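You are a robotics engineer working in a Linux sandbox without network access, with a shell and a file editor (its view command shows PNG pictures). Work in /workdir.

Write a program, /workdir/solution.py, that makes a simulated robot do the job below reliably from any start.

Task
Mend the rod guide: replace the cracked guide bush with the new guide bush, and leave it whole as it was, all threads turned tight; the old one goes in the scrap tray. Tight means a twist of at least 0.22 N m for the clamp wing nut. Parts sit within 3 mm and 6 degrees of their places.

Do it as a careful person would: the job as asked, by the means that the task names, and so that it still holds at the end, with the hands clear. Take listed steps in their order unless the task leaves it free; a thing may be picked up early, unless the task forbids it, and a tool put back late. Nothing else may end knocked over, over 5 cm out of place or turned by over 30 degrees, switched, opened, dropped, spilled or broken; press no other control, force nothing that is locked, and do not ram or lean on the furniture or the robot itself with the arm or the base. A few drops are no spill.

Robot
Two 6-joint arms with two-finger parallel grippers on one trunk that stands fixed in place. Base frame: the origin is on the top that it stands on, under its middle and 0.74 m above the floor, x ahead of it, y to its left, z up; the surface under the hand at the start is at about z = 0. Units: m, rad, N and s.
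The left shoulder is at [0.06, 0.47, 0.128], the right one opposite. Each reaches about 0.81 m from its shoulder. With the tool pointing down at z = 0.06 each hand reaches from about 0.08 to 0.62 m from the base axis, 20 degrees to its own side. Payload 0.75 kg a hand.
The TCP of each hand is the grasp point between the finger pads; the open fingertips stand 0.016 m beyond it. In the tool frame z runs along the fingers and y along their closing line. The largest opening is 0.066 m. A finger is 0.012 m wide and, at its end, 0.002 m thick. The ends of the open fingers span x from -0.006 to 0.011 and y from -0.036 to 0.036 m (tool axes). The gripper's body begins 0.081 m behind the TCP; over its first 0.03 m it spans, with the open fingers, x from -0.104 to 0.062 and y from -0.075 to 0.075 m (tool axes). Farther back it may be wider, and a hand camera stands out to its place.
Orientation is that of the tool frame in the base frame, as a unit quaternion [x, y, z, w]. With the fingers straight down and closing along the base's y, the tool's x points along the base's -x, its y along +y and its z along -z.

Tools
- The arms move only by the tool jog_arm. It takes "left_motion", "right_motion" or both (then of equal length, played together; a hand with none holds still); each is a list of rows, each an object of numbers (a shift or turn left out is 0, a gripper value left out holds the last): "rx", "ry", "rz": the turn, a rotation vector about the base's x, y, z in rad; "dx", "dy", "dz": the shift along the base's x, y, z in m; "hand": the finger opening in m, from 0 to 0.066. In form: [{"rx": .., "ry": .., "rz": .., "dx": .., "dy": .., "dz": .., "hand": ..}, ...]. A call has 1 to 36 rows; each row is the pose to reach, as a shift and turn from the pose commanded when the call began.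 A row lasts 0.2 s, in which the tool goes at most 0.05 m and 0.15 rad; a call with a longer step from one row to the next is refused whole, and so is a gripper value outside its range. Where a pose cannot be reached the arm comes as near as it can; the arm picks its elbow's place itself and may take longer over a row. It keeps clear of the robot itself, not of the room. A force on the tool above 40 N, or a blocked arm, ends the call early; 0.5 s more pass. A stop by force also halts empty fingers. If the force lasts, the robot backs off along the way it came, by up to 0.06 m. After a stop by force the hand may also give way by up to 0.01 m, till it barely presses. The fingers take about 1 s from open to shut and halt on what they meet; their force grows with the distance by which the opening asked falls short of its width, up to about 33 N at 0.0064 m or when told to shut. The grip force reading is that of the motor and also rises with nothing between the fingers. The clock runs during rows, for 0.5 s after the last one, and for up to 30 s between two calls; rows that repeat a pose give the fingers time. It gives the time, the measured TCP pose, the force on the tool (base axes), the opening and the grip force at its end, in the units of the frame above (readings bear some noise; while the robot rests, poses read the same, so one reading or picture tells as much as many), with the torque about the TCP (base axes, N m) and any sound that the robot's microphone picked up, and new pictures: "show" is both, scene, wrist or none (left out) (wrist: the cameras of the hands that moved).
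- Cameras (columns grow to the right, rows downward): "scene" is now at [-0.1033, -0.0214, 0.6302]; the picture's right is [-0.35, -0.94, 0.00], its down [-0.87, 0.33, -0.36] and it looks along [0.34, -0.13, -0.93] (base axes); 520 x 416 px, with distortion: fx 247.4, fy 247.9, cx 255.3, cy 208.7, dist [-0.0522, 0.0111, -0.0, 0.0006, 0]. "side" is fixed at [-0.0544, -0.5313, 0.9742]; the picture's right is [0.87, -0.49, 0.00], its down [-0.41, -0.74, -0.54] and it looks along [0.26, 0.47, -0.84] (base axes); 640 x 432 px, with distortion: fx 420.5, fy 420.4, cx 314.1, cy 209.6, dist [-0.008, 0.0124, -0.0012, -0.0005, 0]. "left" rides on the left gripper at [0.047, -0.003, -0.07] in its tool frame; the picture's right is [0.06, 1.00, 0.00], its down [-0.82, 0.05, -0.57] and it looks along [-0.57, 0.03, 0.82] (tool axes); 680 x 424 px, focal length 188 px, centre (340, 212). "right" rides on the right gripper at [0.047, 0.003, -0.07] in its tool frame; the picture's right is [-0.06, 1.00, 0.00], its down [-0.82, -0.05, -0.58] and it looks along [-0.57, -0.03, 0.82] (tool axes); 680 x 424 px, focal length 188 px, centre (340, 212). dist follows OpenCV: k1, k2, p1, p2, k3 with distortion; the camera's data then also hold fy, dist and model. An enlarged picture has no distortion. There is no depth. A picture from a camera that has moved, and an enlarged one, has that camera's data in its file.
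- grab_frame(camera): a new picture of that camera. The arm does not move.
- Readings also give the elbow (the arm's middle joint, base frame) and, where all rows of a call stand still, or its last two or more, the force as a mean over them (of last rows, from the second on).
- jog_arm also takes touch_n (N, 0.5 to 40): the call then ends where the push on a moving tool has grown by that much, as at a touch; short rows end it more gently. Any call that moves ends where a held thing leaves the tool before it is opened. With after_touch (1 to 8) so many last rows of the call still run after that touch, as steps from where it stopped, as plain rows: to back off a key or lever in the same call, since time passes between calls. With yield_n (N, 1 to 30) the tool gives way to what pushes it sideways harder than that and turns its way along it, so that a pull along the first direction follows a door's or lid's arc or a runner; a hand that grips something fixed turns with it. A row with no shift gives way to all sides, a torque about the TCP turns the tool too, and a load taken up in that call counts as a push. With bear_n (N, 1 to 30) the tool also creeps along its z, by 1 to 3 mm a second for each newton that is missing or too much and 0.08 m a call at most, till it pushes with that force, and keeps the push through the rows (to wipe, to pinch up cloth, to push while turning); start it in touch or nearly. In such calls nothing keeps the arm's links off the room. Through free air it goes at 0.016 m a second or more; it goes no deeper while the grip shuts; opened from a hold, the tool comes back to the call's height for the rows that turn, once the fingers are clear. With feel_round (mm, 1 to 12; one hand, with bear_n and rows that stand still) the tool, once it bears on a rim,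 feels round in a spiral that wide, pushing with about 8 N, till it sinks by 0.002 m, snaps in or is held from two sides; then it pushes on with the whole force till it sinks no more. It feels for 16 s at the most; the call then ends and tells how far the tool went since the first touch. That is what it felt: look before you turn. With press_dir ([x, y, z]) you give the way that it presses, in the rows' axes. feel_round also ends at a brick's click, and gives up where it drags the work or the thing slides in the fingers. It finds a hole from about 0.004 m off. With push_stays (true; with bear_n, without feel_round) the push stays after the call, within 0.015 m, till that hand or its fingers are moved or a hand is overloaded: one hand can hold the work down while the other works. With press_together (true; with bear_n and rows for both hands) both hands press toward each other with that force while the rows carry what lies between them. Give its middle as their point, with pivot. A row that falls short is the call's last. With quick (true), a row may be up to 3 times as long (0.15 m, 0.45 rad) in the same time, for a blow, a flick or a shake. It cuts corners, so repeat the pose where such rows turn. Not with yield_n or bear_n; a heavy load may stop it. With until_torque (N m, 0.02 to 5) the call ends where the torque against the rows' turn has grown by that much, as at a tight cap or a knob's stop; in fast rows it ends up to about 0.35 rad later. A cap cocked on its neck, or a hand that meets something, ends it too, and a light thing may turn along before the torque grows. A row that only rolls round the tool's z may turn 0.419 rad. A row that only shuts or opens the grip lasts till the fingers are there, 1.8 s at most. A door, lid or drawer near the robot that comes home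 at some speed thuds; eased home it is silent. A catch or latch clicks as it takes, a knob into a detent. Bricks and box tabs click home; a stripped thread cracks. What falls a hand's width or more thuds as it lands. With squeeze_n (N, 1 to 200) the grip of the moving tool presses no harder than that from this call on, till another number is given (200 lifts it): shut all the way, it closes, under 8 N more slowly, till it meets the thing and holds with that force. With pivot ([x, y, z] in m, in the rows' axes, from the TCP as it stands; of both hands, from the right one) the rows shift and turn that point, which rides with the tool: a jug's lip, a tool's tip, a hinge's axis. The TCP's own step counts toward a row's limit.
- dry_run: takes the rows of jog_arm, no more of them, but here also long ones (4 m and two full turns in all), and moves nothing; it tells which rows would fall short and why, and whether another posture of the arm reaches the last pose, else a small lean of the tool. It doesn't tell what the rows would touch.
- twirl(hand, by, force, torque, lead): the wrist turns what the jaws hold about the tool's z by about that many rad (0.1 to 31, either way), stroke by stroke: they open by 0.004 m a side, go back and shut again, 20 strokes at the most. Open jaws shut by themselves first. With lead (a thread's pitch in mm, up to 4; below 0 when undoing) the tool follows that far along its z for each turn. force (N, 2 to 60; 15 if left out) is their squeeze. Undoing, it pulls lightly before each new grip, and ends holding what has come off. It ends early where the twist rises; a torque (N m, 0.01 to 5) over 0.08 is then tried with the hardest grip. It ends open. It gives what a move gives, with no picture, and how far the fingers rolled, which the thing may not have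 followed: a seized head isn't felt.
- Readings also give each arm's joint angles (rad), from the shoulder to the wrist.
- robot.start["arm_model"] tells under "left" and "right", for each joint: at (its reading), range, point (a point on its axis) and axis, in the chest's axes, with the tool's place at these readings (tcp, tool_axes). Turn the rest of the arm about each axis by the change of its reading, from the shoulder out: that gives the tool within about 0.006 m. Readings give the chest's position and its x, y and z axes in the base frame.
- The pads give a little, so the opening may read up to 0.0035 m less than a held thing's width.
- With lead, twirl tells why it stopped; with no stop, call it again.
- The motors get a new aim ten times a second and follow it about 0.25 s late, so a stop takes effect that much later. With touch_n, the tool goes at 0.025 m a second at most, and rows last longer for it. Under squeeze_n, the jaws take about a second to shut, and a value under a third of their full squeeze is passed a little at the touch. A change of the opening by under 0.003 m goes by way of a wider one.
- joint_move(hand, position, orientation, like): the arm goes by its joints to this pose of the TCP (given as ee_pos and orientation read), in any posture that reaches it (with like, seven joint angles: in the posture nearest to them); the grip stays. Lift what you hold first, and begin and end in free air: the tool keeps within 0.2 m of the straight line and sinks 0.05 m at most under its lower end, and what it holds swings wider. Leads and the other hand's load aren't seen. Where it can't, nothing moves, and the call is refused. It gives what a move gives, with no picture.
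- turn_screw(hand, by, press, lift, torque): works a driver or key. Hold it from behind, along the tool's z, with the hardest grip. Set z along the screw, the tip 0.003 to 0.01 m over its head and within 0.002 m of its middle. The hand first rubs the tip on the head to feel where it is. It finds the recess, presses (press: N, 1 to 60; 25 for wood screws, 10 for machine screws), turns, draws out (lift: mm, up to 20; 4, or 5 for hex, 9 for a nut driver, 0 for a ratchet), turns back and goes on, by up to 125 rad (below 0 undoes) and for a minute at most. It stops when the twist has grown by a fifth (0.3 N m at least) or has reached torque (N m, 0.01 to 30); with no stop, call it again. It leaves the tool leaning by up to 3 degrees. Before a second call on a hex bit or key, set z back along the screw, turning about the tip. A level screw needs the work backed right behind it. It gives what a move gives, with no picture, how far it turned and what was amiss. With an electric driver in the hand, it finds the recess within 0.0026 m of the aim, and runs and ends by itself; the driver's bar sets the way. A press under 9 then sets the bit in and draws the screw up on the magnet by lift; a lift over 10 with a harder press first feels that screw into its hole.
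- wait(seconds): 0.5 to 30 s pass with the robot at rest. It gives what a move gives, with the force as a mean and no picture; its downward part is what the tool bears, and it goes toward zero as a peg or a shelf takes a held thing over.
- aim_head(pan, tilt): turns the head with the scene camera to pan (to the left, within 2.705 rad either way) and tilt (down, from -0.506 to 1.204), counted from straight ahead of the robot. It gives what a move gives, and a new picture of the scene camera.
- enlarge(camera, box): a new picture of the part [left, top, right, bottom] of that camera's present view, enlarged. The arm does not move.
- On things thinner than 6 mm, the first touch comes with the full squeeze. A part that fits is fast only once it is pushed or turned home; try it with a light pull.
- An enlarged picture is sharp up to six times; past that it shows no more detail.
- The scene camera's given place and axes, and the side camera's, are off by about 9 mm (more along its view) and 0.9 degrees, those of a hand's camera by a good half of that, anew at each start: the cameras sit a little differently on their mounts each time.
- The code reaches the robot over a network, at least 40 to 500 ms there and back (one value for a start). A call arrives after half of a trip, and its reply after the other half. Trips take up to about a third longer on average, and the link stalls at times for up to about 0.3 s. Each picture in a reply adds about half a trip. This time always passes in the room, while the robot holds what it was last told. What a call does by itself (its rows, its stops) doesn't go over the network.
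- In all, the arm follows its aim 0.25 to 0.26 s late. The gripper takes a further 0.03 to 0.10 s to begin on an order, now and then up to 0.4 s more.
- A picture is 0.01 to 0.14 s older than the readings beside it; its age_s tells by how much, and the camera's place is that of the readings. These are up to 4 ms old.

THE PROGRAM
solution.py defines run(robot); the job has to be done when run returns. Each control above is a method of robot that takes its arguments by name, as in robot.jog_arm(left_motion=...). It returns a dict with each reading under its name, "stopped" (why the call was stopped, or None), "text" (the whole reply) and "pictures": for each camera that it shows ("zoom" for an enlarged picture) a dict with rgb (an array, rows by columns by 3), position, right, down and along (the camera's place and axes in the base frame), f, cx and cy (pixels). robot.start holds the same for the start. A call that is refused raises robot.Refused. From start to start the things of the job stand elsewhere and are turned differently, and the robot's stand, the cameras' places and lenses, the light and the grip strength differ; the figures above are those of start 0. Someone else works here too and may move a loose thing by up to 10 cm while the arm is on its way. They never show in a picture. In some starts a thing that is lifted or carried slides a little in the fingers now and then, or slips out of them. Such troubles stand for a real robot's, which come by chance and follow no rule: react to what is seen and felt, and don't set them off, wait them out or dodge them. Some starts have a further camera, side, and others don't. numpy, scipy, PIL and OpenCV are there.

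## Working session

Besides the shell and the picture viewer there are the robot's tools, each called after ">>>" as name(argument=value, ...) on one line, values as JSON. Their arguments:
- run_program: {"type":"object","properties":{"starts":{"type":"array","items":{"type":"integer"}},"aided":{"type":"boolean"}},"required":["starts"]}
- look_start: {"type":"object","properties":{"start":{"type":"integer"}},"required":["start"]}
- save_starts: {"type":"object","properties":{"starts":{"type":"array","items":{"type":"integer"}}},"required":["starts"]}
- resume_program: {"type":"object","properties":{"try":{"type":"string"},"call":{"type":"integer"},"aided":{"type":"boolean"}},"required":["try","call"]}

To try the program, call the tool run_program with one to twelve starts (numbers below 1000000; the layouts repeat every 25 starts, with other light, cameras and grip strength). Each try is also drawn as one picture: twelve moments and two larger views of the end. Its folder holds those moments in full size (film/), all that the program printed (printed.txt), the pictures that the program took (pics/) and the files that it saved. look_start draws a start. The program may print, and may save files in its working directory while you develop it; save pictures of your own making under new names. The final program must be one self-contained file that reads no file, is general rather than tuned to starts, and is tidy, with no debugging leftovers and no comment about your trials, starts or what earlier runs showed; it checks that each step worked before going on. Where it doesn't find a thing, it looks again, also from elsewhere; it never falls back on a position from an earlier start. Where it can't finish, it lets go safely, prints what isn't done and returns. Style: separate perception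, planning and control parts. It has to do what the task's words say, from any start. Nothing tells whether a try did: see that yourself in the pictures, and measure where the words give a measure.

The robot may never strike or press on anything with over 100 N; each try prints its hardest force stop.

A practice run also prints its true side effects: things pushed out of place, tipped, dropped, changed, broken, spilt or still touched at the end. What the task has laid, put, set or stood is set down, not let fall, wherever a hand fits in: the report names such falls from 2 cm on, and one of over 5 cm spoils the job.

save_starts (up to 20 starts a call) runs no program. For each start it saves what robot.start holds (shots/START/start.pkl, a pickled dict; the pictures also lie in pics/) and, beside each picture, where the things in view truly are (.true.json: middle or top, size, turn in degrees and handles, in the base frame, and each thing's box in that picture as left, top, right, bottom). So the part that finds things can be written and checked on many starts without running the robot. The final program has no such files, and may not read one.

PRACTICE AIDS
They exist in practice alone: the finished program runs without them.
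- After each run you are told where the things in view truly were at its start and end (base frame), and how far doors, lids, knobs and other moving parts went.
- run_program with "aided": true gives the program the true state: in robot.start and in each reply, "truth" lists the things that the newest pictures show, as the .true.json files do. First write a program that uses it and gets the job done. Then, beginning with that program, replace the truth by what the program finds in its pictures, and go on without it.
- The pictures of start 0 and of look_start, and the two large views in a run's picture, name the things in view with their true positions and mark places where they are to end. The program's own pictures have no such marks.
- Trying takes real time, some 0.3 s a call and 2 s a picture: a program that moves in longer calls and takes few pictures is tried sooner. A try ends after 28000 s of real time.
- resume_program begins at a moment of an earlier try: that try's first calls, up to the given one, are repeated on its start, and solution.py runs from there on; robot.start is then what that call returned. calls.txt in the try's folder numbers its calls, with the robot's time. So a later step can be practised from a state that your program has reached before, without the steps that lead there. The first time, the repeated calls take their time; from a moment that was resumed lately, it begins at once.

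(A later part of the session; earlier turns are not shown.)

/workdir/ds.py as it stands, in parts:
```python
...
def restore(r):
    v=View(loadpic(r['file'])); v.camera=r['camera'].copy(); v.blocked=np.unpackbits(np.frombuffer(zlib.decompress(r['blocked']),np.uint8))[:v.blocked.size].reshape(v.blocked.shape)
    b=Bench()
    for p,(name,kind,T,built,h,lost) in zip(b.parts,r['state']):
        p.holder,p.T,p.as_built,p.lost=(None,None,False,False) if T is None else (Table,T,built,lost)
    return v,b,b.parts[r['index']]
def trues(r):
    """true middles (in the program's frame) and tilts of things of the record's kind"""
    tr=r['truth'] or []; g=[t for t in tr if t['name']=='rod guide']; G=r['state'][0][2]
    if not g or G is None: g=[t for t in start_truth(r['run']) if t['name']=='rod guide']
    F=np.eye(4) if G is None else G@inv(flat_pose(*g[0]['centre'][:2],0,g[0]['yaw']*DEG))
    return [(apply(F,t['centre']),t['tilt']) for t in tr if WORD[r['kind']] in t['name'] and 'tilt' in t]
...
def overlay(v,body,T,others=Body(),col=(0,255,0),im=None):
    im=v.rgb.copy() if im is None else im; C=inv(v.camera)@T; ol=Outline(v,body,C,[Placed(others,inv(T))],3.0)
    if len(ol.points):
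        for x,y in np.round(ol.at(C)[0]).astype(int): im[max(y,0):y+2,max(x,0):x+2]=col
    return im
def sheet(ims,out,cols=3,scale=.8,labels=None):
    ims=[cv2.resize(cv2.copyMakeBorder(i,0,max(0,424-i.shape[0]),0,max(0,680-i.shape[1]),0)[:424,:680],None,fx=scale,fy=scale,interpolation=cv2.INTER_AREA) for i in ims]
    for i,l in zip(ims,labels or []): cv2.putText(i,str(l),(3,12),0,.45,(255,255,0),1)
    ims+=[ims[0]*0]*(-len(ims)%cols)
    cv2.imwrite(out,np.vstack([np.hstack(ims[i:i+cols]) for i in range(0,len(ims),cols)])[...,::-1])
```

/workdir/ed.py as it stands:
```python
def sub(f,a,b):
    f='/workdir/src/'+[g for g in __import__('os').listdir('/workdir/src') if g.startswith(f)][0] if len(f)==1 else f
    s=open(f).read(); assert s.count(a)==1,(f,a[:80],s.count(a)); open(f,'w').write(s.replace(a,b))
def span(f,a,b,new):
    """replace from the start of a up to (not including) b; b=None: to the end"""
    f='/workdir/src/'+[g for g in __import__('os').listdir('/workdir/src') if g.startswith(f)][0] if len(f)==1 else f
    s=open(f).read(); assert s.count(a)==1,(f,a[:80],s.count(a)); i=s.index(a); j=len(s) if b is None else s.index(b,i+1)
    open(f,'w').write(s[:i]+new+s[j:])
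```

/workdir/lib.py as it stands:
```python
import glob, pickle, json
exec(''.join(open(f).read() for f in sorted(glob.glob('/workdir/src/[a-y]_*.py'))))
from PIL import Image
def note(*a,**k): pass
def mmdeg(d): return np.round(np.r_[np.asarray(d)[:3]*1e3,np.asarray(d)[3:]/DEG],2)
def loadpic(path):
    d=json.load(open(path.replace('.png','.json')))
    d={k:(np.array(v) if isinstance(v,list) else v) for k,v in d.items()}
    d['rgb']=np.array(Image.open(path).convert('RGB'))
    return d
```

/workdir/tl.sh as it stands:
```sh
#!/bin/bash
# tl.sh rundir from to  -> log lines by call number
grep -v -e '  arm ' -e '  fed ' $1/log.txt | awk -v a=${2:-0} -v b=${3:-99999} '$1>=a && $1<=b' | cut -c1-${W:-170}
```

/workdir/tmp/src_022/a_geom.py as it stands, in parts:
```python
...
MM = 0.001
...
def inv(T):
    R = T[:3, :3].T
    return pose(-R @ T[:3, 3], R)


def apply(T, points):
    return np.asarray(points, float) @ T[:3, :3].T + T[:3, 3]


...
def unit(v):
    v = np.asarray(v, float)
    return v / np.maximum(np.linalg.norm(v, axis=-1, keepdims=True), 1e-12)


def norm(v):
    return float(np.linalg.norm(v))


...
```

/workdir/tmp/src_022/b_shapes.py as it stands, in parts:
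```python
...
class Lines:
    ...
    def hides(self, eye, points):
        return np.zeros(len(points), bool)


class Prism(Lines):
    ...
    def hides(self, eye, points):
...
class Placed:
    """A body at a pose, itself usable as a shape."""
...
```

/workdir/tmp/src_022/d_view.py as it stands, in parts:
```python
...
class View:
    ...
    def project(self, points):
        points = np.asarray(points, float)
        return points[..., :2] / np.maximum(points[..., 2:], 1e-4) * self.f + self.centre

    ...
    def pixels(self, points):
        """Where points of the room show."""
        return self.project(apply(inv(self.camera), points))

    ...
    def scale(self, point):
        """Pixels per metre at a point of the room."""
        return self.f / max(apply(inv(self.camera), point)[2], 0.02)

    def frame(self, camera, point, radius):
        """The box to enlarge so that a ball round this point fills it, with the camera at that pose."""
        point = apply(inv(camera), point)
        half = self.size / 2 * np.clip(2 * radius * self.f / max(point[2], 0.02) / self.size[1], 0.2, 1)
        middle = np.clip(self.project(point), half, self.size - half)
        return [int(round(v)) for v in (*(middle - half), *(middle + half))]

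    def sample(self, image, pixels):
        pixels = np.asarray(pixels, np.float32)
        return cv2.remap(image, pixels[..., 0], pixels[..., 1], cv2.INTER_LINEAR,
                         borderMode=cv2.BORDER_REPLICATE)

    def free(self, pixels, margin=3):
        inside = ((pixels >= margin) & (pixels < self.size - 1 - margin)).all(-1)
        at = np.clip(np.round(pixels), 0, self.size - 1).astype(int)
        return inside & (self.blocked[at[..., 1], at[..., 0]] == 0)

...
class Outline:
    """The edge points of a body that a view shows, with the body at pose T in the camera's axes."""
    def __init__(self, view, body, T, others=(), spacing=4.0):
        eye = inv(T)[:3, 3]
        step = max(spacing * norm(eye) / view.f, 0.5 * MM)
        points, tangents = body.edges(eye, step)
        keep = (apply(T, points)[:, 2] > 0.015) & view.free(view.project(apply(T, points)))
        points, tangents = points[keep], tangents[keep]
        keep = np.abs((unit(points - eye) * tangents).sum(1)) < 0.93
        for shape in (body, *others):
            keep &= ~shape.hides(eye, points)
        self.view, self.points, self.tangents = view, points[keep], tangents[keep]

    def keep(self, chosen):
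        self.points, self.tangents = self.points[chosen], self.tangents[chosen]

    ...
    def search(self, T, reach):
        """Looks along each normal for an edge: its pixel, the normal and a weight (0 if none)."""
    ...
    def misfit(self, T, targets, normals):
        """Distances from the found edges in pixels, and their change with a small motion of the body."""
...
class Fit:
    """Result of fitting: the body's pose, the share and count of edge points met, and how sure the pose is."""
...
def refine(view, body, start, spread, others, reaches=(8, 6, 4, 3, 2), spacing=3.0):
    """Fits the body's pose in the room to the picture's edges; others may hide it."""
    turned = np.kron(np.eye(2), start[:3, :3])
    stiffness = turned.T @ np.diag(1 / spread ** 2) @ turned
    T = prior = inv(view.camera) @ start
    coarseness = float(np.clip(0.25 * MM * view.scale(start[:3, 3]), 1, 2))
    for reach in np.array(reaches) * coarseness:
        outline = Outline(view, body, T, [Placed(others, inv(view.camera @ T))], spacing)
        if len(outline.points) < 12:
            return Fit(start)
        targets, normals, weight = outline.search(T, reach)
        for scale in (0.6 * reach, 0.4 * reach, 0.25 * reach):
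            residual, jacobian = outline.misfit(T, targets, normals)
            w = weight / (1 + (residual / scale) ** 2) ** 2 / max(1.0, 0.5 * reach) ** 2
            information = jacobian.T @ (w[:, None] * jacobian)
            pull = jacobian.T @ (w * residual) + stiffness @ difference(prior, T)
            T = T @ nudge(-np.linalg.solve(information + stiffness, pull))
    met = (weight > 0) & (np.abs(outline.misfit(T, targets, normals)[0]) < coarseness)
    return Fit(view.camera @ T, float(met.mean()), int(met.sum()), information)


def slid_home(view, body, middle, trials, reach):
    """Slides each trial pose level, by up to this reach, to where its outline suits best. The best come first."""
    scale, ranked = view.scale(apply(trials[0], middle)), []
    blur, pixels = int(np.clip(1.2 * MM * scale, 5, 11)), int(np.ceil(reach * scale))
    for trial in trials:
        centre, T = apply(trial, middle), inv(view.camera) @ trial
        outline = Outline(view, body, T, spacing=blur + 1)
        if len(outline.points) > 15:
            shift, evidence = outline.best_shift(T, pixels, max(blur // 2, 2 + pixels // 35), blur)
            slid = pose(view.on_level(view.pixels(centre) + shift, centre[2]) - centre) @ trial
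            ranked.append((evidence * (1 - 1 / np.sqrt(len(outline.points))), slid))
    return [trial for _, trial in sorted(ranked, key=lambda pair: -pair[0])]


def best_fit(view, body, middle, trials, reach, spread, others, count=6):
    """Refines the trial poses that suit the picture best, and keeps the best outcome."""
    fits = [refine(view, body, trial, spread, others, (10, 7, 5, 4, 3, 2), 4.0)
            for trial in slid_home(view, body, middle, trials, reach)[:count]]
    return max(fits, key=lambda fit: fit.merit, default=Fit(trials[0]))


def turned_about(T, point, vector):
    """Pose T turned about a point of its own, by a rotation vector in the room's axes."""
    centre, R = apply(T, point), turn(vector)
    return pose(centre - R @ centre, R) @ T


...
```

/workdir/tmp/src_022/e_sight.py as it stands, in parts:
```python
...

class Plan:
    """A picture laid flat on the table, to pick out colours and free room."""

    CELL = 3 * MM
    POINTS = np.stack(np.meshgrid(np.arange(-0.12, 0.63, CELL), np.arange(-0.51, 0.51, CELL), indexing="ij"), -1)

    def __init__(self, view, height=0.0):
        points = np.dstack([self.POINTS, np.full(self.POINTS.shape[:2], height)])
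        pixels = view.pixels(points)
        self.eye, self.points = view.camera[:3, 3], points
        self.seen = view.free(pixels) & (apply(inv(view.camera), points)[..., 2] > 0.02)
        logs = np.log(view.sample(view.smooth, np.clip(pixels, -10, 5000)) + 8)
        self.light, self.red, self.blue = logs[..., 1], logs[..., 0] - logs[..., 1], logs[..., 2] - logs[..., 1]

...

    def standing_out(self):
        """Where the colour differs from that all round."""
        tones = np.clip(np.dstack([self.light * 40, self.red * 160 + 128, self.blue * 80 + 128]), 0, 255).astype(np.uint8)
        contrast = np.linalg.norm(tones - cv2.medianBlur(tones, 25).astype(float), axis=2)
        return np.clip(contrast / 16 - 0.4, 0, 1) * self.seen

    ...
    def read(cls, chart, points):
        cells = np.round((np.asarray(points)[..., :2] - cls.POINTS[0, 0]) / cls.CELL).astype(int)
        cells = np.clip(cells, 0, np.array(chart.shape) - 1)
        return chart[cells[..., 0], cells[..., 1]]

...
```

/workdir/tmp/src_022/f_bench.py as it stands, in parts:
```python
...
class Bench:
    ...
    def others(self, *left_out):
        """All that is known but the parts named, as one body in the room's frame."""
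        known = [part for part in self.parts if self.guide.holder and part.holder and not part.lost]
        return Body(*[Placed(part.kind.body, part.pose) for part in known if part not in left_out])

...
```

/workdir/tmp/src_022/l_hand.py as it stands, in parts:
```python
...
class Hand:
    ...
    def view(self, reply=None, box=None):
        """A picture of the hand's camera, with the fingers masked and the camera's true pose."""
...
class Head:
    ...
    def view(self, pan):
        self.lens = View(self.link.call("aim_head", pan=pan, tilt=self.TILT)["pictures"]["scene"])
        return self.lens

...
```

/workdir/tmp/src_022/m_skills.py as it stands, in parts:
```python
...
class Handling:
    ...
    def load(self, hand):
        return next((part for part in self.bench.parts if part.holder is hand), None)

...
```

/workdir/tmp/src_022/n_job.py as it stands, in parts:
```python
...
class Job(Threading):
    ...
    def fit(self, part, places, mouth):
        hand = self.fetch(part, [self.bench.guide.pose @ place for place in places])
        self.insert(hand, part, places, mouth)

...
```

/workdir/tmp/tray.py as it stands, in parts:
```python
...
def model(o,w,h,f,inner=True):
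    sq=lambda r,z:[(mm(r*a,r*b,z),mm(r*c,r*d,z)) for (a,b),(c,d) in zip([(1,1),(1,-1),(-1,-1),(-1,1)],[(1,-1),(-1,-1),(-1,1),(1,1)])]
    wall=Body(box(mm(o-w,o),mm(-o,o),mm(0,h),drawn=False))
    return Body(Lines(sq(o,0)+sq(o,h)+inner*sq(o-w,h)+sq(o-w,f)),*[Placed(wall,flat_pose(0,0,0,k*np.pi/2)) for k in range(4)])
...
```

View /workdir/tmp/m.png

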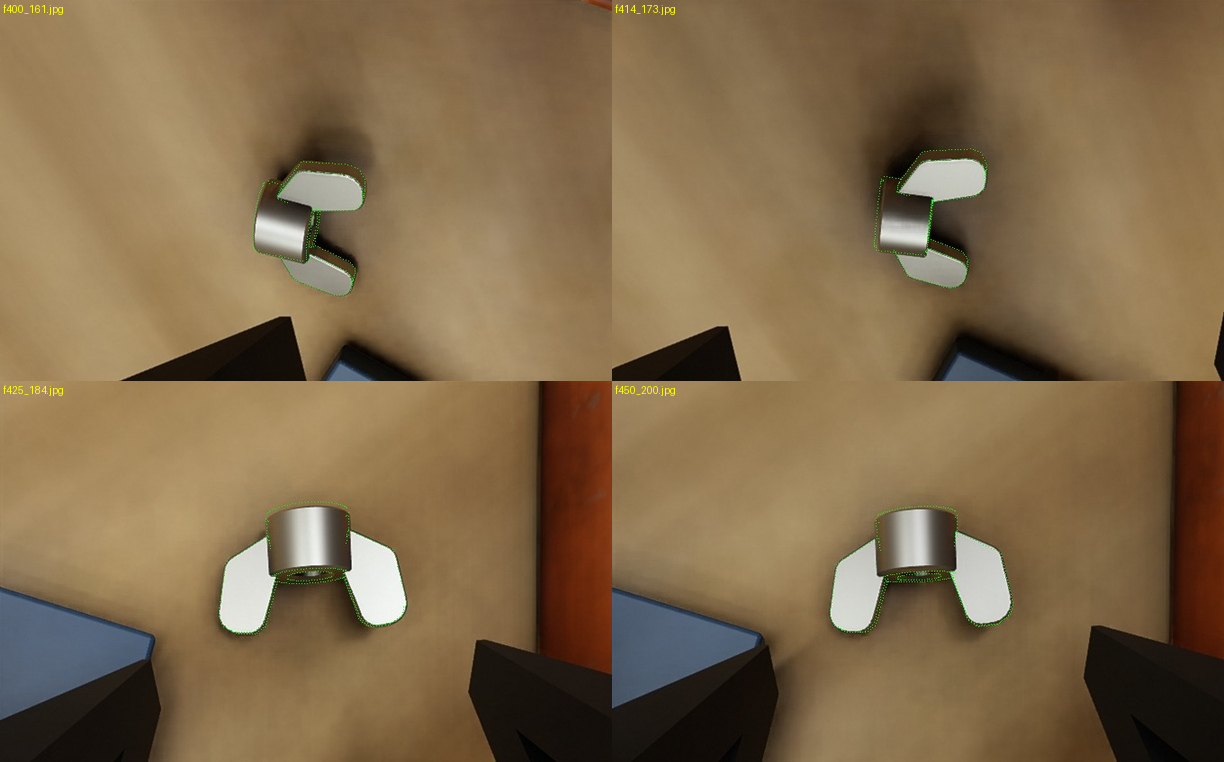

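```bash
cd /workdir && for a in "76 176 235" "77 270 300" "82 183 215" "84 436 464"; do set -- $a; echo "== $1"; ./tl.sh runs/022_start$1 $2 $3 | grep -v -e ' go ' -e sight -e grasps -e trim | cut -c1-120 | head -14; done; cat tmp/s1.py
```

```text
== 76
177 STOP stopped in row 6 (right hand): the held thing left the tool; the commanded pose is now the measured one ['left_
177 TROUBLE the right arm was stopped (stopped in row 6 (right hand): the held thing left the tool; the commanded pose i
184 search cracked bush 0.46 217 [144.55 29.14 69.5 65.2 1.67 -102.58]
185 search cracked bush 0.45 96 [111 -59.21 32.03 17.91 92.63 -10.94]
186 search cracked bush 0.45 110 [186.35 -34.36 38.47 31.51 76.5 -11.13]
187 search cracked bush 0.57 198 [139.1 73.2 67.38 -79.9 -94.82 -5.64]
188 search cracked bush 0.52 186 [165.64 -52.94 77.29 -77.26 -20.03 8.89]
189 search cracked bush 0.55 159 [115.19 116.66 26.15 -82.49 106.23 20.17]
190 search cracked bush 0.62 140 [208.69 57.07 30.57 16.84 -47.43 71.07]
191 search cracked bush 0.5 149 [107.92 110.64 33.03 110.95 -70.85 -100.84]
192 search cracked bush 0.53 98 [160.42 -91.9 83.54 -71.84 -76.9 92.99]
193 search cracked bush 0.45 99 [12.51 48.02 21.49 -139.54 -87.01 -17.84]
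196 search cracked bush 0.38 63 [100.94 -67.79 71.68 -60.47 -27.82 5.03]
197 search cracked bush 0.48 69 [71.79 19.44 50.15 36.73 -121.64 -124.34]
== 77
270 measure clamp 0.86 326 [0.34 0.49 1.03 0.57 -2.83 -0.2]
270 held clamp [0.53 -0.43 -0.28 0.29 -2.93 -0.36] 23.3
271 STOP stopped in row 8 (right hand): the held thing left the tool; the commanded pose is now the measured one ['left_
271 TROUBLE the right arm was stopped (stopped in row 8 (right hand): the held thing left the tool; the commanded pose i
278 search clamp 0.96 215 [263.71 -188.86 -3.76 4.04 -0.16 -61.2]
280 measure clamp 0.92 363 [-0.23 -0.19 1.87 2.04 -1.79 0.03]
283 measure clamp 0.89 300 [-0.43 1.44 0.71 0.66 1.15 0.09]
284 seize clamp True ([1.6, 1.0, 0.1], [0.04, 0.07, -0.01], 0.0231, 33.4)
286 feed 0.5 -0.0 ([-1.6, -1.2, -1.2], [0.01, -0.08, -0.06], 0.0231, 33.9)
287 measure clamp 0.88 272 [0.35 -0.57 1.78 0.49 -1.94 -0.67]
287 held clamp [-0.01 0.21 2.74 0.93 -0.92 -0.79] 23.1
289 measure clamp 0.84 249 [-0.53 -0.05 -0.1 -0.28 2.2 0.22]
289 held clamp [-0.53 0.17 2.63 0.66 1.28 -0.55] 23.1
291 measure clamp 0.82 244 [-0.1 -0.6 -0.52 -0.17 -0.14 0.07]
== 82
183 measure cracked bush 0.87 372 [-0.79 0.53 0.21 1.52 0.34 -0.06]
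183 held cracked bush [-0.26 -0.22 -1.19 0 0.25 -0.15] 35.0
184 STOP stopped in row 9 (right hand): the held thing left the tool; the commanded pose is now the measured one ['left_
184 TROUBLE the right arm was stopped (stopped in row 9 (right hand): the held thing left the tool; the commanded pose i
191 search cracked bush 0.51 121 [221.64 -59.84 20.43 -45.6 36.5 67.48]
192 search cracked bush 0.5 166 [211.08 -119.5 54.3 4.97 122.75 -124.53]
193 search cracked bush 0.53 86 [262.35 -128.05 25.96 151.76 18.56 -72.17]
194 search cracked bush 0.43 107 [274.58 -70.38 55.81 -3.08 150.79 16.12]
195 search cracked bush 0.62 82 [293.32 -131.26 33.54 7.17 137.58 -22.4]
196 search cracked bush 0.49 104 [193.25 98.14 28.41 13.96 57.61 -59.26]
197 search cracked bush 0.86 201 [261.66 101.33 16.08 48 -165.06 -31.83]
202 measure cracked bush 0.89 272 [2.16 1 0.8 4.96 -0.75 0.89]
205 measure cracked bush 0.91 447 [0.08 -0.34 0.22 0 0.17 -0.01]
206 seize cracked bush True ([2.2, -4.1, -0.4], [0.07, 0.1, -0.02], 0.0346, 30.1)
== 84
437 turn -0.21 ([0.9, 0.5, 1.3], [-0.17, 0.09, 0.27], 0.0166, 33.3)
438 turn -0.15 ([-1.4, -7.6, -0.2], [0.16, 0.03, 0.29], 0.0167, 33.4)
439 turn -0.15 ([0.4, -4.1, 0.7], [-0.14, 0.01, 0.51], 0.0168, 32.8)
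440 turn -0.04 ([0.6, -6.0, 0.8], [-0.15, 0.14, 0.69], 0.0168, 32.9)
444 measure wing nut 0.83 325 [1.03 -0.33 0.87 0.12 0.37 29.37]
444 nut at [-0.25 1.06 60.72 -0.35 0.38 150.31]
444 TROUBLE a wing nut is tight before it is down
450 measure wing nut 0.87 405 [-0.2 -0.04 -1.82 0.05 -0.49 0.18]
450 nut at [0.19 -0.06 58.9 0.66 -0.1 150.48]
454 turn -0.21 ([0.8, -0.7, 1.1], [0.11, -0.08, 0.29], 0.0166, 33.0)
455 turn -0.15 ([-1.3, -4.7, -2.1], [0.1, -0.05, 0.3], 0.0166, 33.0)
456 turn -0.15 ([-0.2, -3.2, 0.3], [0.01, 0.11, 0.31], 0.0166, 32.6)
457 turn -0.12 ([0.2, -4.0, 0.0], [0.47, -0.09, 0.74], 0.0174, 32.7)
461 measure wing nut 0.79 289 [0.76 2.14 -0.72 1.17 -2.36 36.14]
from ds import *
R=[r for r in records('019_*') if r['what']=='search' and r['kind'] in('NUT','CLAMP','BUSH','OLD_BUSH') and r['call']>20]
pos=[];neg=[]
for r in R:
    v,b,p=restore(r); px=v.pixels(r['extra']); s=v.scale(r['extra'])
    hit=[(c,t) for c,t in trues(r) if norm(v.pixels(c)-px)/s<0.006+0.6*p.kind.radius]
    r['hit']=hit; (pos if hit else neg).append(r)
    if hit: print(r['id'],r['kind'],round(r['share'],2),r['count'],'true tilt',hit[0][1],'z',round(hit[0][0][2]*1e3),'fit tilt',round(np.degrees(np.arccos(r['T'][2,2]))),np.round((apply(r['T'],p.kind.middle)-hit[0][0])*1e3))
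print(len(pos),len(neg)); pickle.dump((pos,neg),open('tmp/searchset.pkl','wb'))
top=sorted([r for r in neg if r['count']>=60],key=lambda r:-r['share'])[:20]
ims=[]
for r in top: v,b,p=restore(r); ims.append(overlay(v,p.kind.body,r['T'],b.others(p)))
sheet(ims,'tmp/m.png',5,.4,[f"{r['id']} {r['kind']} {r['share']:.2f} {r['count']}" for r in top])
```

```bash
cd /workdir && sed -i "s/R=\[r for r in records('019_\*')/R=[r for r in records('019_*')+records('022_*')/" tmp/s1.py && time python3 tmp/s1.py | awk '{printf "%s | ", $0; if (NR%2==0) print ""}' | sed 's/true tilt/tt/g; s/fit tilt/ft/g; s/  */ /g'
```

```text
019_50:205 BUSH 0.98 349 tt 0 z 27 ft 10 [-1. 0. -1.] | 019_50:225 BUSH 0.9 314 tt 178 z 17 ft 28 [-0. 0. 2.] | 
019_51:123 NUT 0.86 204 tt 90 z 9 ft 2 [21. 10. 4.] | 019_53:75 NUT 0.71 146 tt 180 z 12 ft 178 [-2. 1. -4.] | 
019_53:110 NUT 0.68 187 tt 119 z 8 ft 120 [-1. -2. -2.] | 019_54:128 NUT 0.78 198 tt 90 z 9 ft 96 [ 0. 1. -1.] | 
019_54:170 NUT 0.76 197 tt 90 z 9 ft 92 [-1. -1. -1.] | 019_54:208 NUT 0.83 230 tt 119 z 8 ft 120 [-2. -1. 1.] | 
019_54:241 NUT 0.87 182 tt 0 z 12 ft 0 [-2. -1. -1.] | 019_54:473 CLAMP 0.92 263 tt 0 z 9 ft 2 [-1. 0. -1.] | 
019_54:525 NUT 0.72 171 tt 119 z 8 ft 117 [-1. 2. -3.] | 019_55:127 NUT 0.88 208 tt 0 z 12 ft 1 [-1. 1. -1.] | 
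019_55:173 CLAMP 0.84 181 tt 6 z 15 ft 15 [-0. 5. -6.] | 019_56:119 NUT 0.88 188 tt 0 z 12 ft 1 [-1. -1. -0.] | 
019_56:254 BUSH 0.71 190 tt 8 z 17 ft 2 [ 2. 1. -1.] | 019_56:255 BUSH 0.71 193 tt 8 z 17 ft 16 [ 2. 1. -1.] | 
019_56:504 NUT 0.84 215 tt 0 z 30 ft 1 [-1. -1. 0.] | 019_57:146 NUT 0.98 129 tt 0 z 12 ft 1 [ 1. -2. 6.] | 
019_57:148 NUT 0.86 237 tt 0 z 12 ft 3 [-1. -3. 3.] | 019_57:198 CLAMP 0.67 96 tt 166 z 22 ft 98 [-3. -2. 28.] | 
019_57:200 CLAMP 0.97 212 tt 166 z 22 ft 166 [-0. -1. -2.] | 019_57:241 CLAMP 0.96 234 tt 180 z 9 ft 178 [ 0. -1. -3.] | 
019_57:267 CLAMP 0.98 243 tt 180 z 9 ft 178 [ 1. -1. -3.] | 019_57:293 CLAMP 0.85 221 tt 90 z 12 ft 93 [ 2. -1. -4.] | 
019_57:321 CLAMP 0.96 240 tt 0 z 9 ft 3 [ 1. -0. -4.] | 019_57:406 BUSH 0.87 193 tt 70 z 18 ft 118 [-0. -0. -0.] | 
019_58:73 NUT 0.64 145 tt 90 z 9 ft 92 [-1. -1. -7.] | 019_58:84 NUT 0.92 115 tt 90 z 9 ft 94 [ 4. -9. -10.] | 
019_58:86 NUT 0.68 194 tt 90 z 9 ft 90 [ 0. -0. -1.] | 019_58:98 NUT 0.73 165 tt 90 z 9 ft 87 [ 0. -1. -4.] | 
019_58:139 NUT 0.92 198 tt 0 z 12 ft 1 [ 0. -1. -1.] | 019_58:245 CLAMP 0.81 183 tt 90 z 12 ft 90 [ 0. -0. -1.] | 
019_58:273 CLAMP 0.91 202 tt 0 z 9 ft 6 [ 2. 1. -4.] | 019_59:151 CLAMP 0.94 265 tt 16 z 23 ft 15 [ 1. 0. -1.] | 
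019_59:257 BUSH 0.96 277 tt 3 z 17 ft 15 [-0. 1. 0.] | 019_59:487 NUT 0.54 151 tt 143 z 17 ft 90 [-0. -1. -0.] | 
019_59:501 NUT 0.54 148 tt 143 z 17 ft 104 [ 1. -1. -1.] | 019_59:522 NUT 0.38 75 tt 143 z 17 ft 85 [ 1. 19. 10.] | 
019_59:587 NUT 0.54 97 tt 143 z 17 ft 168 [-6. 2. 34.] | 019_59:620 NUT 0.38 71 tt 143 z 17 ft 85 [-1. 18. 11.] | 
019_59:771 NUT 0.54 111 tt 143 z 17 ft 100 [ 4. 4. -9.] | 019_59:833 NUT 0.41 43 tt 143 z 17 ft 102 [-7. -2. -5.] | 
019_60:127 NUT 0.87 233 tt 0 z 12 ft 2 [-0. -3. 2.] | 019_60:205 OLD_BUSH 0.93 237 tt 106 z 17 ft 3 [-2. -0. -0.] | 
019_60:307 NUT 0.71 162 tt 90 z 9 ft 88 [ 2. -2. -3.] | 019_60:326 NUT 0.75 210 tt 90 z 9 ft 91 [ 0. -3. -0.] | 
022_75:400 NUT 0.69 174 tt 90 z 9 ft 92 [ 3. 1. -5.] | 022_75:412 NUT 0.81 96 tt 90 z 9 ft 81 [-6. 2. 13.] | 
022_75:414 NUT 0.78 205 tt 90 z 9 ft 89 [ 1. -1. -2.] | 022_75:437 NUT 0.74 183 tt 90 z 9 ft 90 [ 2. 1. -7.] | 
022_75:463 NUT 0.73 181 tt 90 z 9 ft 89 [ 1. 0. -6.] | 022_75:485 NUT 0.72 178 tt 90 z 9 ft 89 [ 1. 1. -7.] | 
022_77:278 CLAMP 0.96 215 tt 0 z 9 ft 4 [ 1. 0. -4.] | 022_78:247 CLAMP 0.92 156 tt 0 z 9 ft 1 [-1. -1. -6.] | 
022_80:290 NUT 0.87 186 tt 0 z 12 ft 1 [-0. 0. -2.] | 022_82:197 OLD_BUSH 0.86 201 tt 26 z 17 ft 158 [ 1. 2. -1.] | 
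56 601 | 
real	0m11.181s
user	0m9.921s
sys	0m0.588s
```

View /workdir/tmp/m.png

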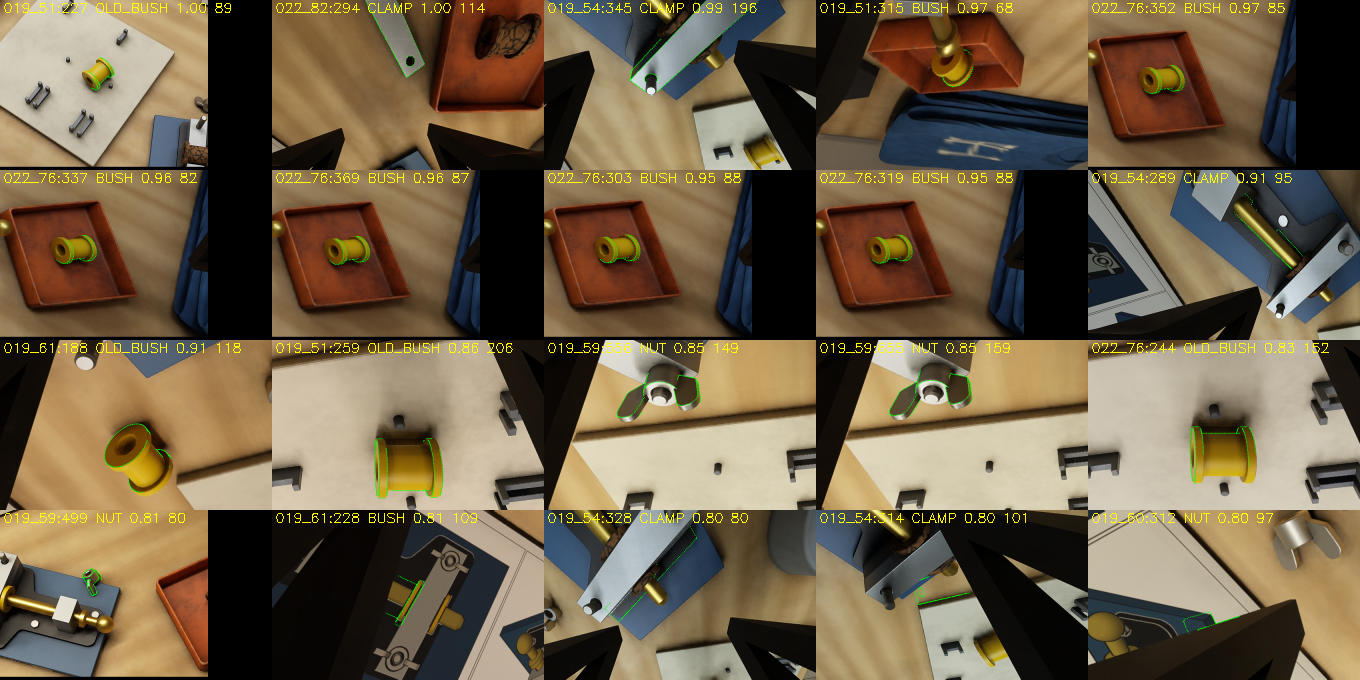

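```bash
cd /workdir && cat > tmp/s2.py <<'E'
from ds import *
pos,neg=pickle.load(open('tmp/searchset.pkl','rb')); R=pos+neg
def alltrue(r):
    out=[]
    for k in {'BUSH':('BUSH','OLD_BUSH'),'OLD_BUSH':('BUSH','OLD_BUSH')}.get(r['kind'],(r['kind'],)): out+=trues({**r,'kind':k})
    return out
def feats(v,b,p,T):
    C=inv(v.camera)@T; body=p.kind.body
    ol=Outline(v,body,C,[Placed(b.others(p),inv(T))],3.0)
    class Free: f=v.f; project=v.project; free=staticmethod(lambda px:np.ones(len(px),bool))
    full=len(Outline(Free,body,C,[],3.0).points)
    if len(ol.points)<12: return [0,0,0,0,0]
    co=float(np.clip(.25*MM*v.scale(T[:3,3]),1,2))
    t,n,w=ol.search(C,2*co); met=(w>0)&(np.abs(ol.misfit(C,t,n)[0])<co)
    im=cv2.GaussianBlur(v.smooth,(0,0),.8); gx,gy=(v.sample(cv2.Sobel(im,-1,*d),t[None])[0] for d in((1,0),(0,1)))
    across=np.linalg.norm(gx*n[:,:1]+gy*n[:,1:],axis=1); along=np.linalg.norm(gx*n[:,1:]-gy*n[:,:1],axis=1)
    ok=met&(along<0.3*across)
    return [met.mean(),ok.mean(),len(ol.points)/full,(w*ok).mean(),v.scale(T[:3,3])*MM]
out=[]
for r in R:
    v,b,p=restore(r); m=apply(r['T'],p.kind.middle); s=v.scale(m)
    d=[(norm(v.pixels(c)-v.pixels(m))/s,norm(c-m)) for c,t in alltrue(r)]
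    lab=1 if any(a<.006 and e<.022 for a,e in d) else (0 if not any(a<p.kind.radius for a,e in d) else -1)
    out.append((r['id'],r['kind'],lab,m[2],*feats(v,b,p,r['T'])))
pickle.dump(out,open('tmp/feats.pkl','wb'))
E
python3 tmp/s2.py; cat > tmp/s3.py <<'E'
import pickle,numpy as np
np.set_printoptions(linewidth=220,suppress=True,precision=2)
O=pickle.load(open('tmp/feats.pkl','rb'))
for name,f in (('share',lambda F:F[:,0]),('oriented',lambda F:F[:,1]),('ori*sqrt vis',lambda F:F[:,1]*np.sqrt(F[:,2])),('w*sqrt vis',lambda F:F[:,3]*np.sqrt(F[:,2]))):
  print(name)
  for kinds in (('NUT',),('CLAMP',),('BUSH','OLD_BUSH')):
    P=np.array([o[4:] for o in O if o[1] in kinds and o[2]==1]); N=np.array([o[4:] for o in O if o[1] in kinds and o[2]==0])
    print('  ',kinds[0],len(P),len(N),'pos',np.sort(f(P))[:12],'neg',np.sort(f(N))[::-1][:8])
E
python3 tmp/s3.py
```

```text
share
   NUT 47 407 pos [0.37 0.37 0.37 0.52 0.52 0.53 0.54 0.54 0.55 0.55 0.56 0.56] neg [0.96 0.95 0.95 0.9  0.9  0.88 0.86 0.86]
   CLAMP 14 16 pos [0.8  0.84 0.85 0.9  0.91 0.93 0.93 0.96 0.96 0.97 0.97 0.97] neg [0.98 0.94 0.88 0.78 0.77 0.77 0.76 0.75]
   BUSH 11 130 pos [0.69 0.69 0.84 0.85 0.87 0.87 0.89 0.9  0.92 0.95 0.97] neg [0.81 0.78 0.73 0.67 0.65 0.65 0.63 0.63]
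oriented
   NUT 47 407 pos [0.2  0.2  0.22 0.38 0.39 0.4  0.4  0.4  0.41 0.42 0.42 0.45] neg [0.94 0.94 0.9  0.86 0.78 0.77 0.75 0.72]
   CLAMP 14 16 pos [0.71 0.82 0.83 0.83 0.86 0.87 0.87 0.89 0.89 0.91 0.94 0.95] neg [0.93 0.9  0.84 0.76 0.71 0.69 0.65 0.64]
   BUSH 11 130 pos [0.61 0.62 0.7  0.74 0.74 0.77 0.8  0.81 0.84 0.9  0.91] neg [0.77 0.71 0.67 0.66 0.63 0.62 0.61 0.59]
ori*sqrt vis
   NUT 47 407 pos [0.19 0.2  0.2  0.35 0.36 0.38 0.39 0.39 0.4  0.4  0.41 0.42] neg [0.66 0.63 0.6  0.6  0.6  0.6  0.59 0.59]
   CLAMP 14 16 pos [0.68 0.7  0.77 0.79 0.82 0.82 0.83 0.86 0.87 0.87 0.88 0.89] neg [0.6  0.55 0.55 0.51 0.49 0.46 0.44 0.44]
   BUSH 11 130 pos [0.6  0.61 0.62 0.63 0.67 0.71 0.72 0.74 0.81 0.9  0.91] neg [0.62 0.61 0.61 0.56 0.55 0.55 0.54 0.54]
w*sqrt vis
   NUT 47 407 pos [0.17 0.18 0.19 0.33 0.34 0.37 0.38 0.38 0.38 0.4  0.4  0.42] neg [0.66 0.63 0.6  0.6  0.6  0.6  0.59 0.59]
   CLAMP 14 16 pos [0.65 0.68 0.76 0.77 0.81 0.82 0.82 0.85 0.86 0.87 0.88 0.89] neg [0.6  0.53 0.53 0.51 0.47 0.45 0.43 0.42]
   BUSH 11 130 pos [0.59 0.6  0.61 0.63 0.66 0.7  0.72 0.73 0.8  0.89 0.91] neg [0.62 0.61 0.61 0.56 0.55 0.55 0.54 0.54]
```

```bash
cd /workdir && cat > tmp/s4.py <<'E'
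from ds import *
O=pickle.load(open('tmp/feats.pkl','rb')); pos,neg=pickle.load(open('tmp/searchset.pkl','rb')); R=pos+neg
sc=lambda o:o[5]*np.sqrt(o[6])
P=sorted([(sc(o),i) for i,o in enumerate(O) if o[1]=='NUT' and o[2]==1]); print([(O[i][0][4:],round(s,2)) for s,i in P])
N=sorted([(sc(o),i) for i,o in enumerate(O) if o[2]==0])[::-1]
sel=[p for p in P if '_59' not in O[p[1]][0]][:7]+[p for p in P if '_59' in O[p[1]][0]][3:12:4]+N[:10]; ims=[]
for s,i in sel: r=R[i]; v,b,p=restore(r); ims.append(overlay(v,p.kind.body,r['T'],b.others(p)))
sheet(ims,'tmp/m.png',5,.42,[f"{O[i][0]} {O[i][1]} {O[i][2]} {s:.2f} z{O[i][3]*1e3:.0f}" for s,i in sel])
E
python3 tmp/s4.py | sed 's/np.float64//g'
```

```text
[('59:620', (0.19)), ('59:617', (0.2)), ('59:522', (0.2)), ('59:771', (0.35)), ('59:487', (0.36)), ('59:502', (0.38)), ('59:847', (0.39)), ('59:733', (0.39)), ('59:684', (0.4)), ('59:536', (0.4)), ('59:501', (0.41)), ('59:635', (0.42)), ('59:862', (0.47)), ('59:499', (0.48)), ('59:650', (0.49)), ('59:586', (0.51)), ('53:110', (0.51)), ('59:551', (0.51)), ('58:73', (0.52)), ('75:412', (0.52)), ('58:98', (0.52)), ('58:86', (0.52)), ('60:307', (0.53)), ('59:748', (0.53)), ('59:556', (0.53)), ('75:400', (0.55)), ('75:463', (0.55)), ('59:655', (0.56)), ('54:170', (0.56)), ('60:326', (0.57)), ('53:75', (0.58)), ('54:525', (0.58)), ('75:437', (0.58)), ('75:414', (0.59)), ('75:485', (0.59)), ('54:128', (0.62)), ('57:146', (0.65)), ('54:208', (0.65)), ('56:504', (0.68)), ('57:148', (0.7)), ('60:127', (0.71)), ('56:119', (0.72)), ('55:127', (0.72)), ('80:290', (0.73)), ('51:123', (0.74)), ('58:139', (0.75)), ('54:241', (0.76))]
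```

View /workdir/tmp/m.png

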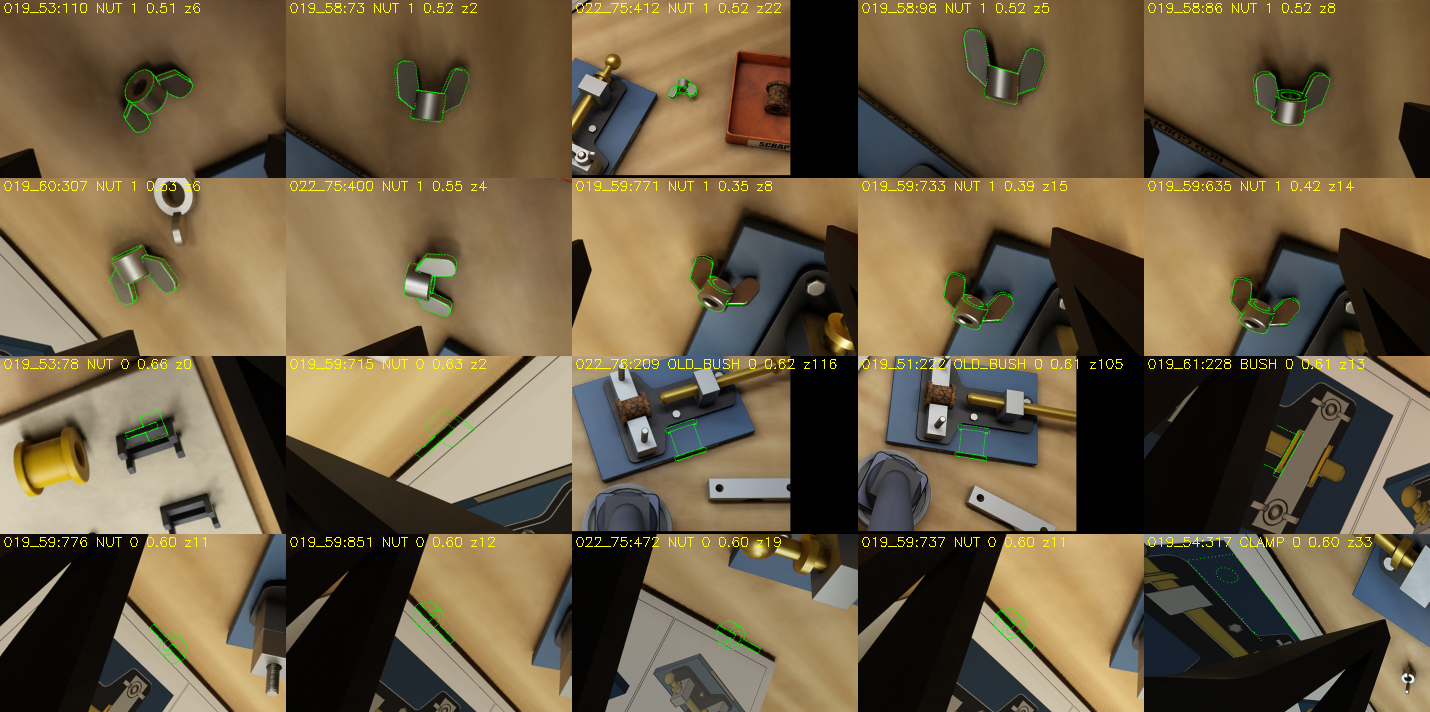

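```bash
cd /workdir && python3 - <<'E'
s=open('tmp/s2.py').read()
s=s.replace("return [0,0,0,0,0]","return [0]*9")
s=s.replace("    return [met.mean(),ok.mean(),len(ol.points)/full,(w*ok).mean(),v.scale(T[:3,3])*MM]",
"""    ang=np.arctan2(n[:,1],n[:,0]); out=[]
    for m in (met,ok):
        K=np.cos(ang[:,None]-np.arange(12)*np.pi/6).clip(0)**8
        s=(m@K+.5*m.mean())/(K.sum(0)+.5)
        K2=np.cos(ang[:,None]-np.arange(8)*np.pi/8)**16
        s2=(m@K2+m.mean())/(K2.sum(0)+1)
        out+=[np.exp(np.log(s+1e-3).mean()),np.exp(np.log(s2+1e-3).mean())]
    return [met.mean(),ok.mean(),len(ol.points)/full,(w*ok).mean(),v.scale(T[:3,3])*MM]+out""")
open('tmp/s2.py','w').write(s)
E
python3 tmp/s2.py; cat > tmp/s3.py <<'E'
import pickle,numpy as np
np.set_printoptions(linewidth=220,suppress=True,precision=2)
O=pickle.load(open('tmp/feats.pkl','rb'))
for name,f in [(f'col{k}',lambda F,k=k:F[:,k]*np.sqrt(F[:,2])) for k in (5,6,7,8)]:
  print(name)
  for kinds in (('NUT',),('CLAMP',),('BUSH','OLD_BUSH')):
    P=np.array([o[4:] for o in O if o[1] in kinds and o[2]==1 and not('_59' in o[0] and o[1]=='NUT')]); N=np.array([o[4:] for o in O if o[1] in kinds and o[2]==0])
    print('  ',kinds[0],len(P),len(N),'pos',np.sort(f(P))[:10],'neg',np.sort(f(N))[::-1][:10])
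E
python3 tmp/s3.py
```

```text
col5
   NUT 27 407 pos [0.64 0.64 0.65 0.68 0.71 0.72 0.72 0.73 0.73 0.73] neg [0.79 0.75 0.74 0.74 0.65 0.64 0.63 0.63 0.62 0.62]
   CLAMP 14 16 pos [0.65 0.7  0.75 0.78 0.8  0.81 0.82 0.82 0.85 0.85] neg [0.56 0.5  0.47 0.41 0.4  0.39 0.39 0.39 0.38 0.28]
   BUSH 11 130 pos [0.63 0.68 0.68 0.69 0.79 0.79 0.83 0.84 0.94 0.96] neg [0.53 0.51 0.5  0.5  0.48 0.47 0.47 0.47 0.46 0.44]
col6
   NUT 27 407 pos [0.63 0.63 0.67 0.67 0.69 0.69 0.7  0.7  0.71 0.72] neg [0.77 0.74 0.73 0.73 0.67 0.65 0.65 0.62 0.61 0.59]
   CLAMP 14 16 pos [0.58 0.7  0.75 0.77 0.78 0.78 0.85 0.86 0.87 0.88] neg [0.65 0.54 0.46 0.43 0.4  0.39 0.39 0.34 0.34 0.3 ]
   BUSH 11 130 pos [0.63 0.66 0.69 0.7  0.74 0.82 0.84 0.85 0.95 0.95] neg [0.51 0.51 0.48 0.47 0.45 0.45 0.45 0.44 0.43 0.43]
col7
   NUT 27 407 pos [0.49 0.5  0.52 0.52 0.53 0.53 0.53 0.55 0.57 0.57] neg [0.55 0.51 0.49 0.48 0.47 0.46 0.45 0.45 0.44 0.43]
   CLAMP 14 16 pos [0.64 0.66 0.68 0.71 0.73 0.75 0.75 0.76 0.77 0.78] neg [0.46 0.41 0.38 0.38 0.32 0.3  0.28 0.27 0.27 0.26]
   BUSH 11 130 pos [0.51 0.6  0.61 0.61 0.66 0.67 0.71 0.73 0.76 0.86] neg [0.39 0.37 0.37 0.36 0.35 0.35 0.34 0.34 0.32 0.32]
col8
   NUT 27 407 pos [0.49 0.49 0.51 0.51 0.52 0.53 0.53 0.54 0.56 0.57] neg [0.5  0.47 0.47 0.47 0.45 0.44 0.44 0.44 0.44 0.44]
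   CLAMP 14 16 pos [0.57 0.64 0.65 0.67 0.72 0.77 0.77 0.78 0.83 0.84] neg [0.56 0.41 0.4  0.39 0.31 0.3  0.28 0.23 0.23 0.23]
   BUSH 11 130 pos [0.57 0.6  0.61 0.62 0.65 0.66 0.68 0.76 0.78 0.86] neg [0.42 0.4  0.39 0.37 0.36 0.35 0.35 0.34 0.33 0.31]
```

```bash
cd /workdir && cat > tmp/e7.py <<'E'
from ed import *
span('d','        keep = (apply(T, points)[:, 2] > 0.015)','    def keep(','''        keep = (np.abs((unit(points - eye) * tangents).sum(1)) < 0.93) & ~body.hides(eye, points)
        self.view, self.points, self.tangents = view, points[keep], tangents[keep]
        self.unhindered = len(self.points)
        self.keep((apply(T, self.points)[:, 2] > 0.015) & view.free(view.project(apply(T, self.points))))
        for shape in others:
            self.keep(~shape.hides(eye, self.points))

''')
sub('d','''    def frame(self, camera''','''    def coarseness(self, point):
        """By how many pixels an edge at a point of the room may miss that of a model."""
        return float(np.clip(0.25 * MM * self.scale(point), 1, 2))

    def frame(self, camera''')
sub('d','''    coarseness = float(np.clip(0.25 * MM * view.scale(start[:3, 3]), 1, 2))
''','''    coarseness = view.coarseness(start[:3, 3])
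''')
sub('d','''def slid_home(''','''def proof(view, body, T, others):
    """How well a picture bears out a body at pose T, from 0 to 1.

    Clutter lends an outline edges in one or two directions, so they have to be met in all of them, and
    little of the outline may be hidden.
    """
    seen, coarseness = inv(view.camera) @ T, view.coarseness(T[:3, 3])
    outline = Outline(view, body, seen, [Placed(others, inv(T))], 3.0)
    if len(outline.points) < 40:
        return 0.0
    targets, normals, weight = outline.search(seen, 2 * coarseness)
    across, along = (np.linalg.norm(np.subtract(*view.sample(view.smooth, [targets + way, targets - way])), axis=1)
                     for way in (1.5 * normals, normals[:, ::-1] * (1.5, -1.5)))
    met = (weight > 0) & (np.abs(outline.misfit(seen, targets, normals)[0]) < coarseness) & (along < 0.3 * across)
    directions = np.cos(np.arctan2(normals[:, 1:], normals[:, :1]) - np.arange(8) * np.pi / 8) ** 16
    shares = (met @ directions + met.mean() + 1e-3) / (directions.sum(0) + 1)
    return float(np.exp(np.log(shares).mean()) * np.sqrt(len(met) / outline.unhindered))


def slid_home(''')
span('d','def best_fit(','def turned_about(','''def leading_fits(view, body, middle, trials, reach, spread, others, count=6):
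    """Refines the trial poses that suit the picture best."""
    return [refine(view, body, trial, spread, others, (10, 7, 5, 4, 3, 2), 4.0)
            for trial in slid_home(view, body, middle, trials, reach)[:count]] or [Fit(trials[0])]


def best_fit(*arguments):
    return max(leading_fits(*arguments), key=lambda fit: fit.merit)


''')
sub('d','''    def free(self, pixels''','''    def tones(self, pixels):
        """The logarithms of the brightness at these pixels, and of their red and blue against it."""
        logs = np.log(self.sample(self.smooth, np.clip(pixels, -10, 5000)) + 8)
        return logs[..., 1], logs[..., 0] - logs[..., 1], logs[..., 2] - logs[..., 1]

    def free(self, pixels''')
span('e','        logs = np.log(view.sample','    def standing_out','''        self.light, self.red, self.blue = view.tones(pixels)

    def coloured(self, colour):
        return COLOURS[colour](self.red, self.blue) & self.seen

''')
sub('e','''class Plan:''','''COLOURS = {"blue": lambda red, blue: (red < -0.07) & (blue > 0.03),
           "red": lambda red, blue: red > 0.38,
           "yellow": lambda red, blue: (blue < -0.95) & (red < 0.42)}


class Plan:''')
E
python3 tmp/e7.py; cat > tmp/s5.py <<'E'
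from ds import *
O=pickle.load(open('tmp/feats.pkl','rb')); pos,neg=pickle.load(open('tmp/searchset.pkl','rb')); R=pos+neg; S=[]
for r,o in zip(R,O):
    v,b,p=restore(r); S.append(proof(v,p.kind.body,r['T'],b.others(p)))
    if 'BUSH' in o[1] and o[2]==1:
        px=v.pixels(apply(r['T'],p.kind.points*.75))[None]; _,red,blue=v.tones(px); print(o[0],o[1],round(COLOURS['yellow'](red,blue).mean(),2),np.median(red).round(2),np.median(blue).round(2),end=' | ')
S=np.array(S); print()
for kinds in (('NUT',),('CLAMP',),('BUSH','OLD_BUSH')):
    P=np.array([o[1] in kinds and o[2]==1 and not('_59' in o[0] and o[1]=='NUT') for o in O]); N=np.array([o[1] in kinds and o[2]==0 for o in O])
    print('  ',kinds[0],'pos',np.sort(S[P])[:12],'neg',np.sort(S[N])[::-1][:10])
sel=[i for i in np.argsort(-S) if O[i][2]==0][:10]; ims=[]
for i in sel: r=R[i]; v,b,p=restore(r); ims.append(overlay(v,p.kind.body,r['T'],b.others(p)))
sheet(ims,'tmp/m.png',5,.42,[f"{O[i][0]} {O[i][1]} {S[i]:.2f} z{O[i][3]*1e3:.0f}" for i in sel])
E
python3 tmp/s5.py
```

```text
019_50:205 BUSH 0.86 0.25 -1.93 | 019_50:225 BUSH 0.01 0.54 -1.53 | 019_56:254 BUSH 0.67 0.34 -1.75 | 019_56:255 BUSH 0.69 0.36 -1.75 | 019_57:406 BUSH 0.86 0.26 -2.14 | 019_59:257 BUSH 0.95 0.24 -1.82 | 019_60:205 OLD_BUSH 0.0 0.4 -0.5 | 022_82:197 OLD_BUSH 0.0 0.38 -0.44 | 019_51:259 OLD_BUSH 0.9 0.32 -1.59 | 019_61:188 OLD_BUSH 0.58 0.36 -1.82 | 022_76:244 OLD_BUSH 0.91 0.3 -1.56 | 
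   NUT pos [0.45 0.47 0.47 0.48 0.48 0.48 0.49 0.5  0.5  0.51 0.52 0.52] neg [0.49 0.48 0.47 0.47 0.44 0.44 0.44 0.43 0.43 0.43]
   CLAMP pos [0.57 0.62 0.65 0.67 0.72 0.75 0.75 0.78 0.82 0.83 0.87 0.87] neg [0.52 0.4  0.38 0.35 0.3  0.29 0.24 0.23 0.23 0.21]
   BUSH pos [0.55 0.59 0.6  0.62 0.63 0.63 0.65 0.76 0.78 0.84 0.89] neg [0.42 0.4  0.39 0.37 0.35 0.35 0.35 0.35 0.33 0.33]
```

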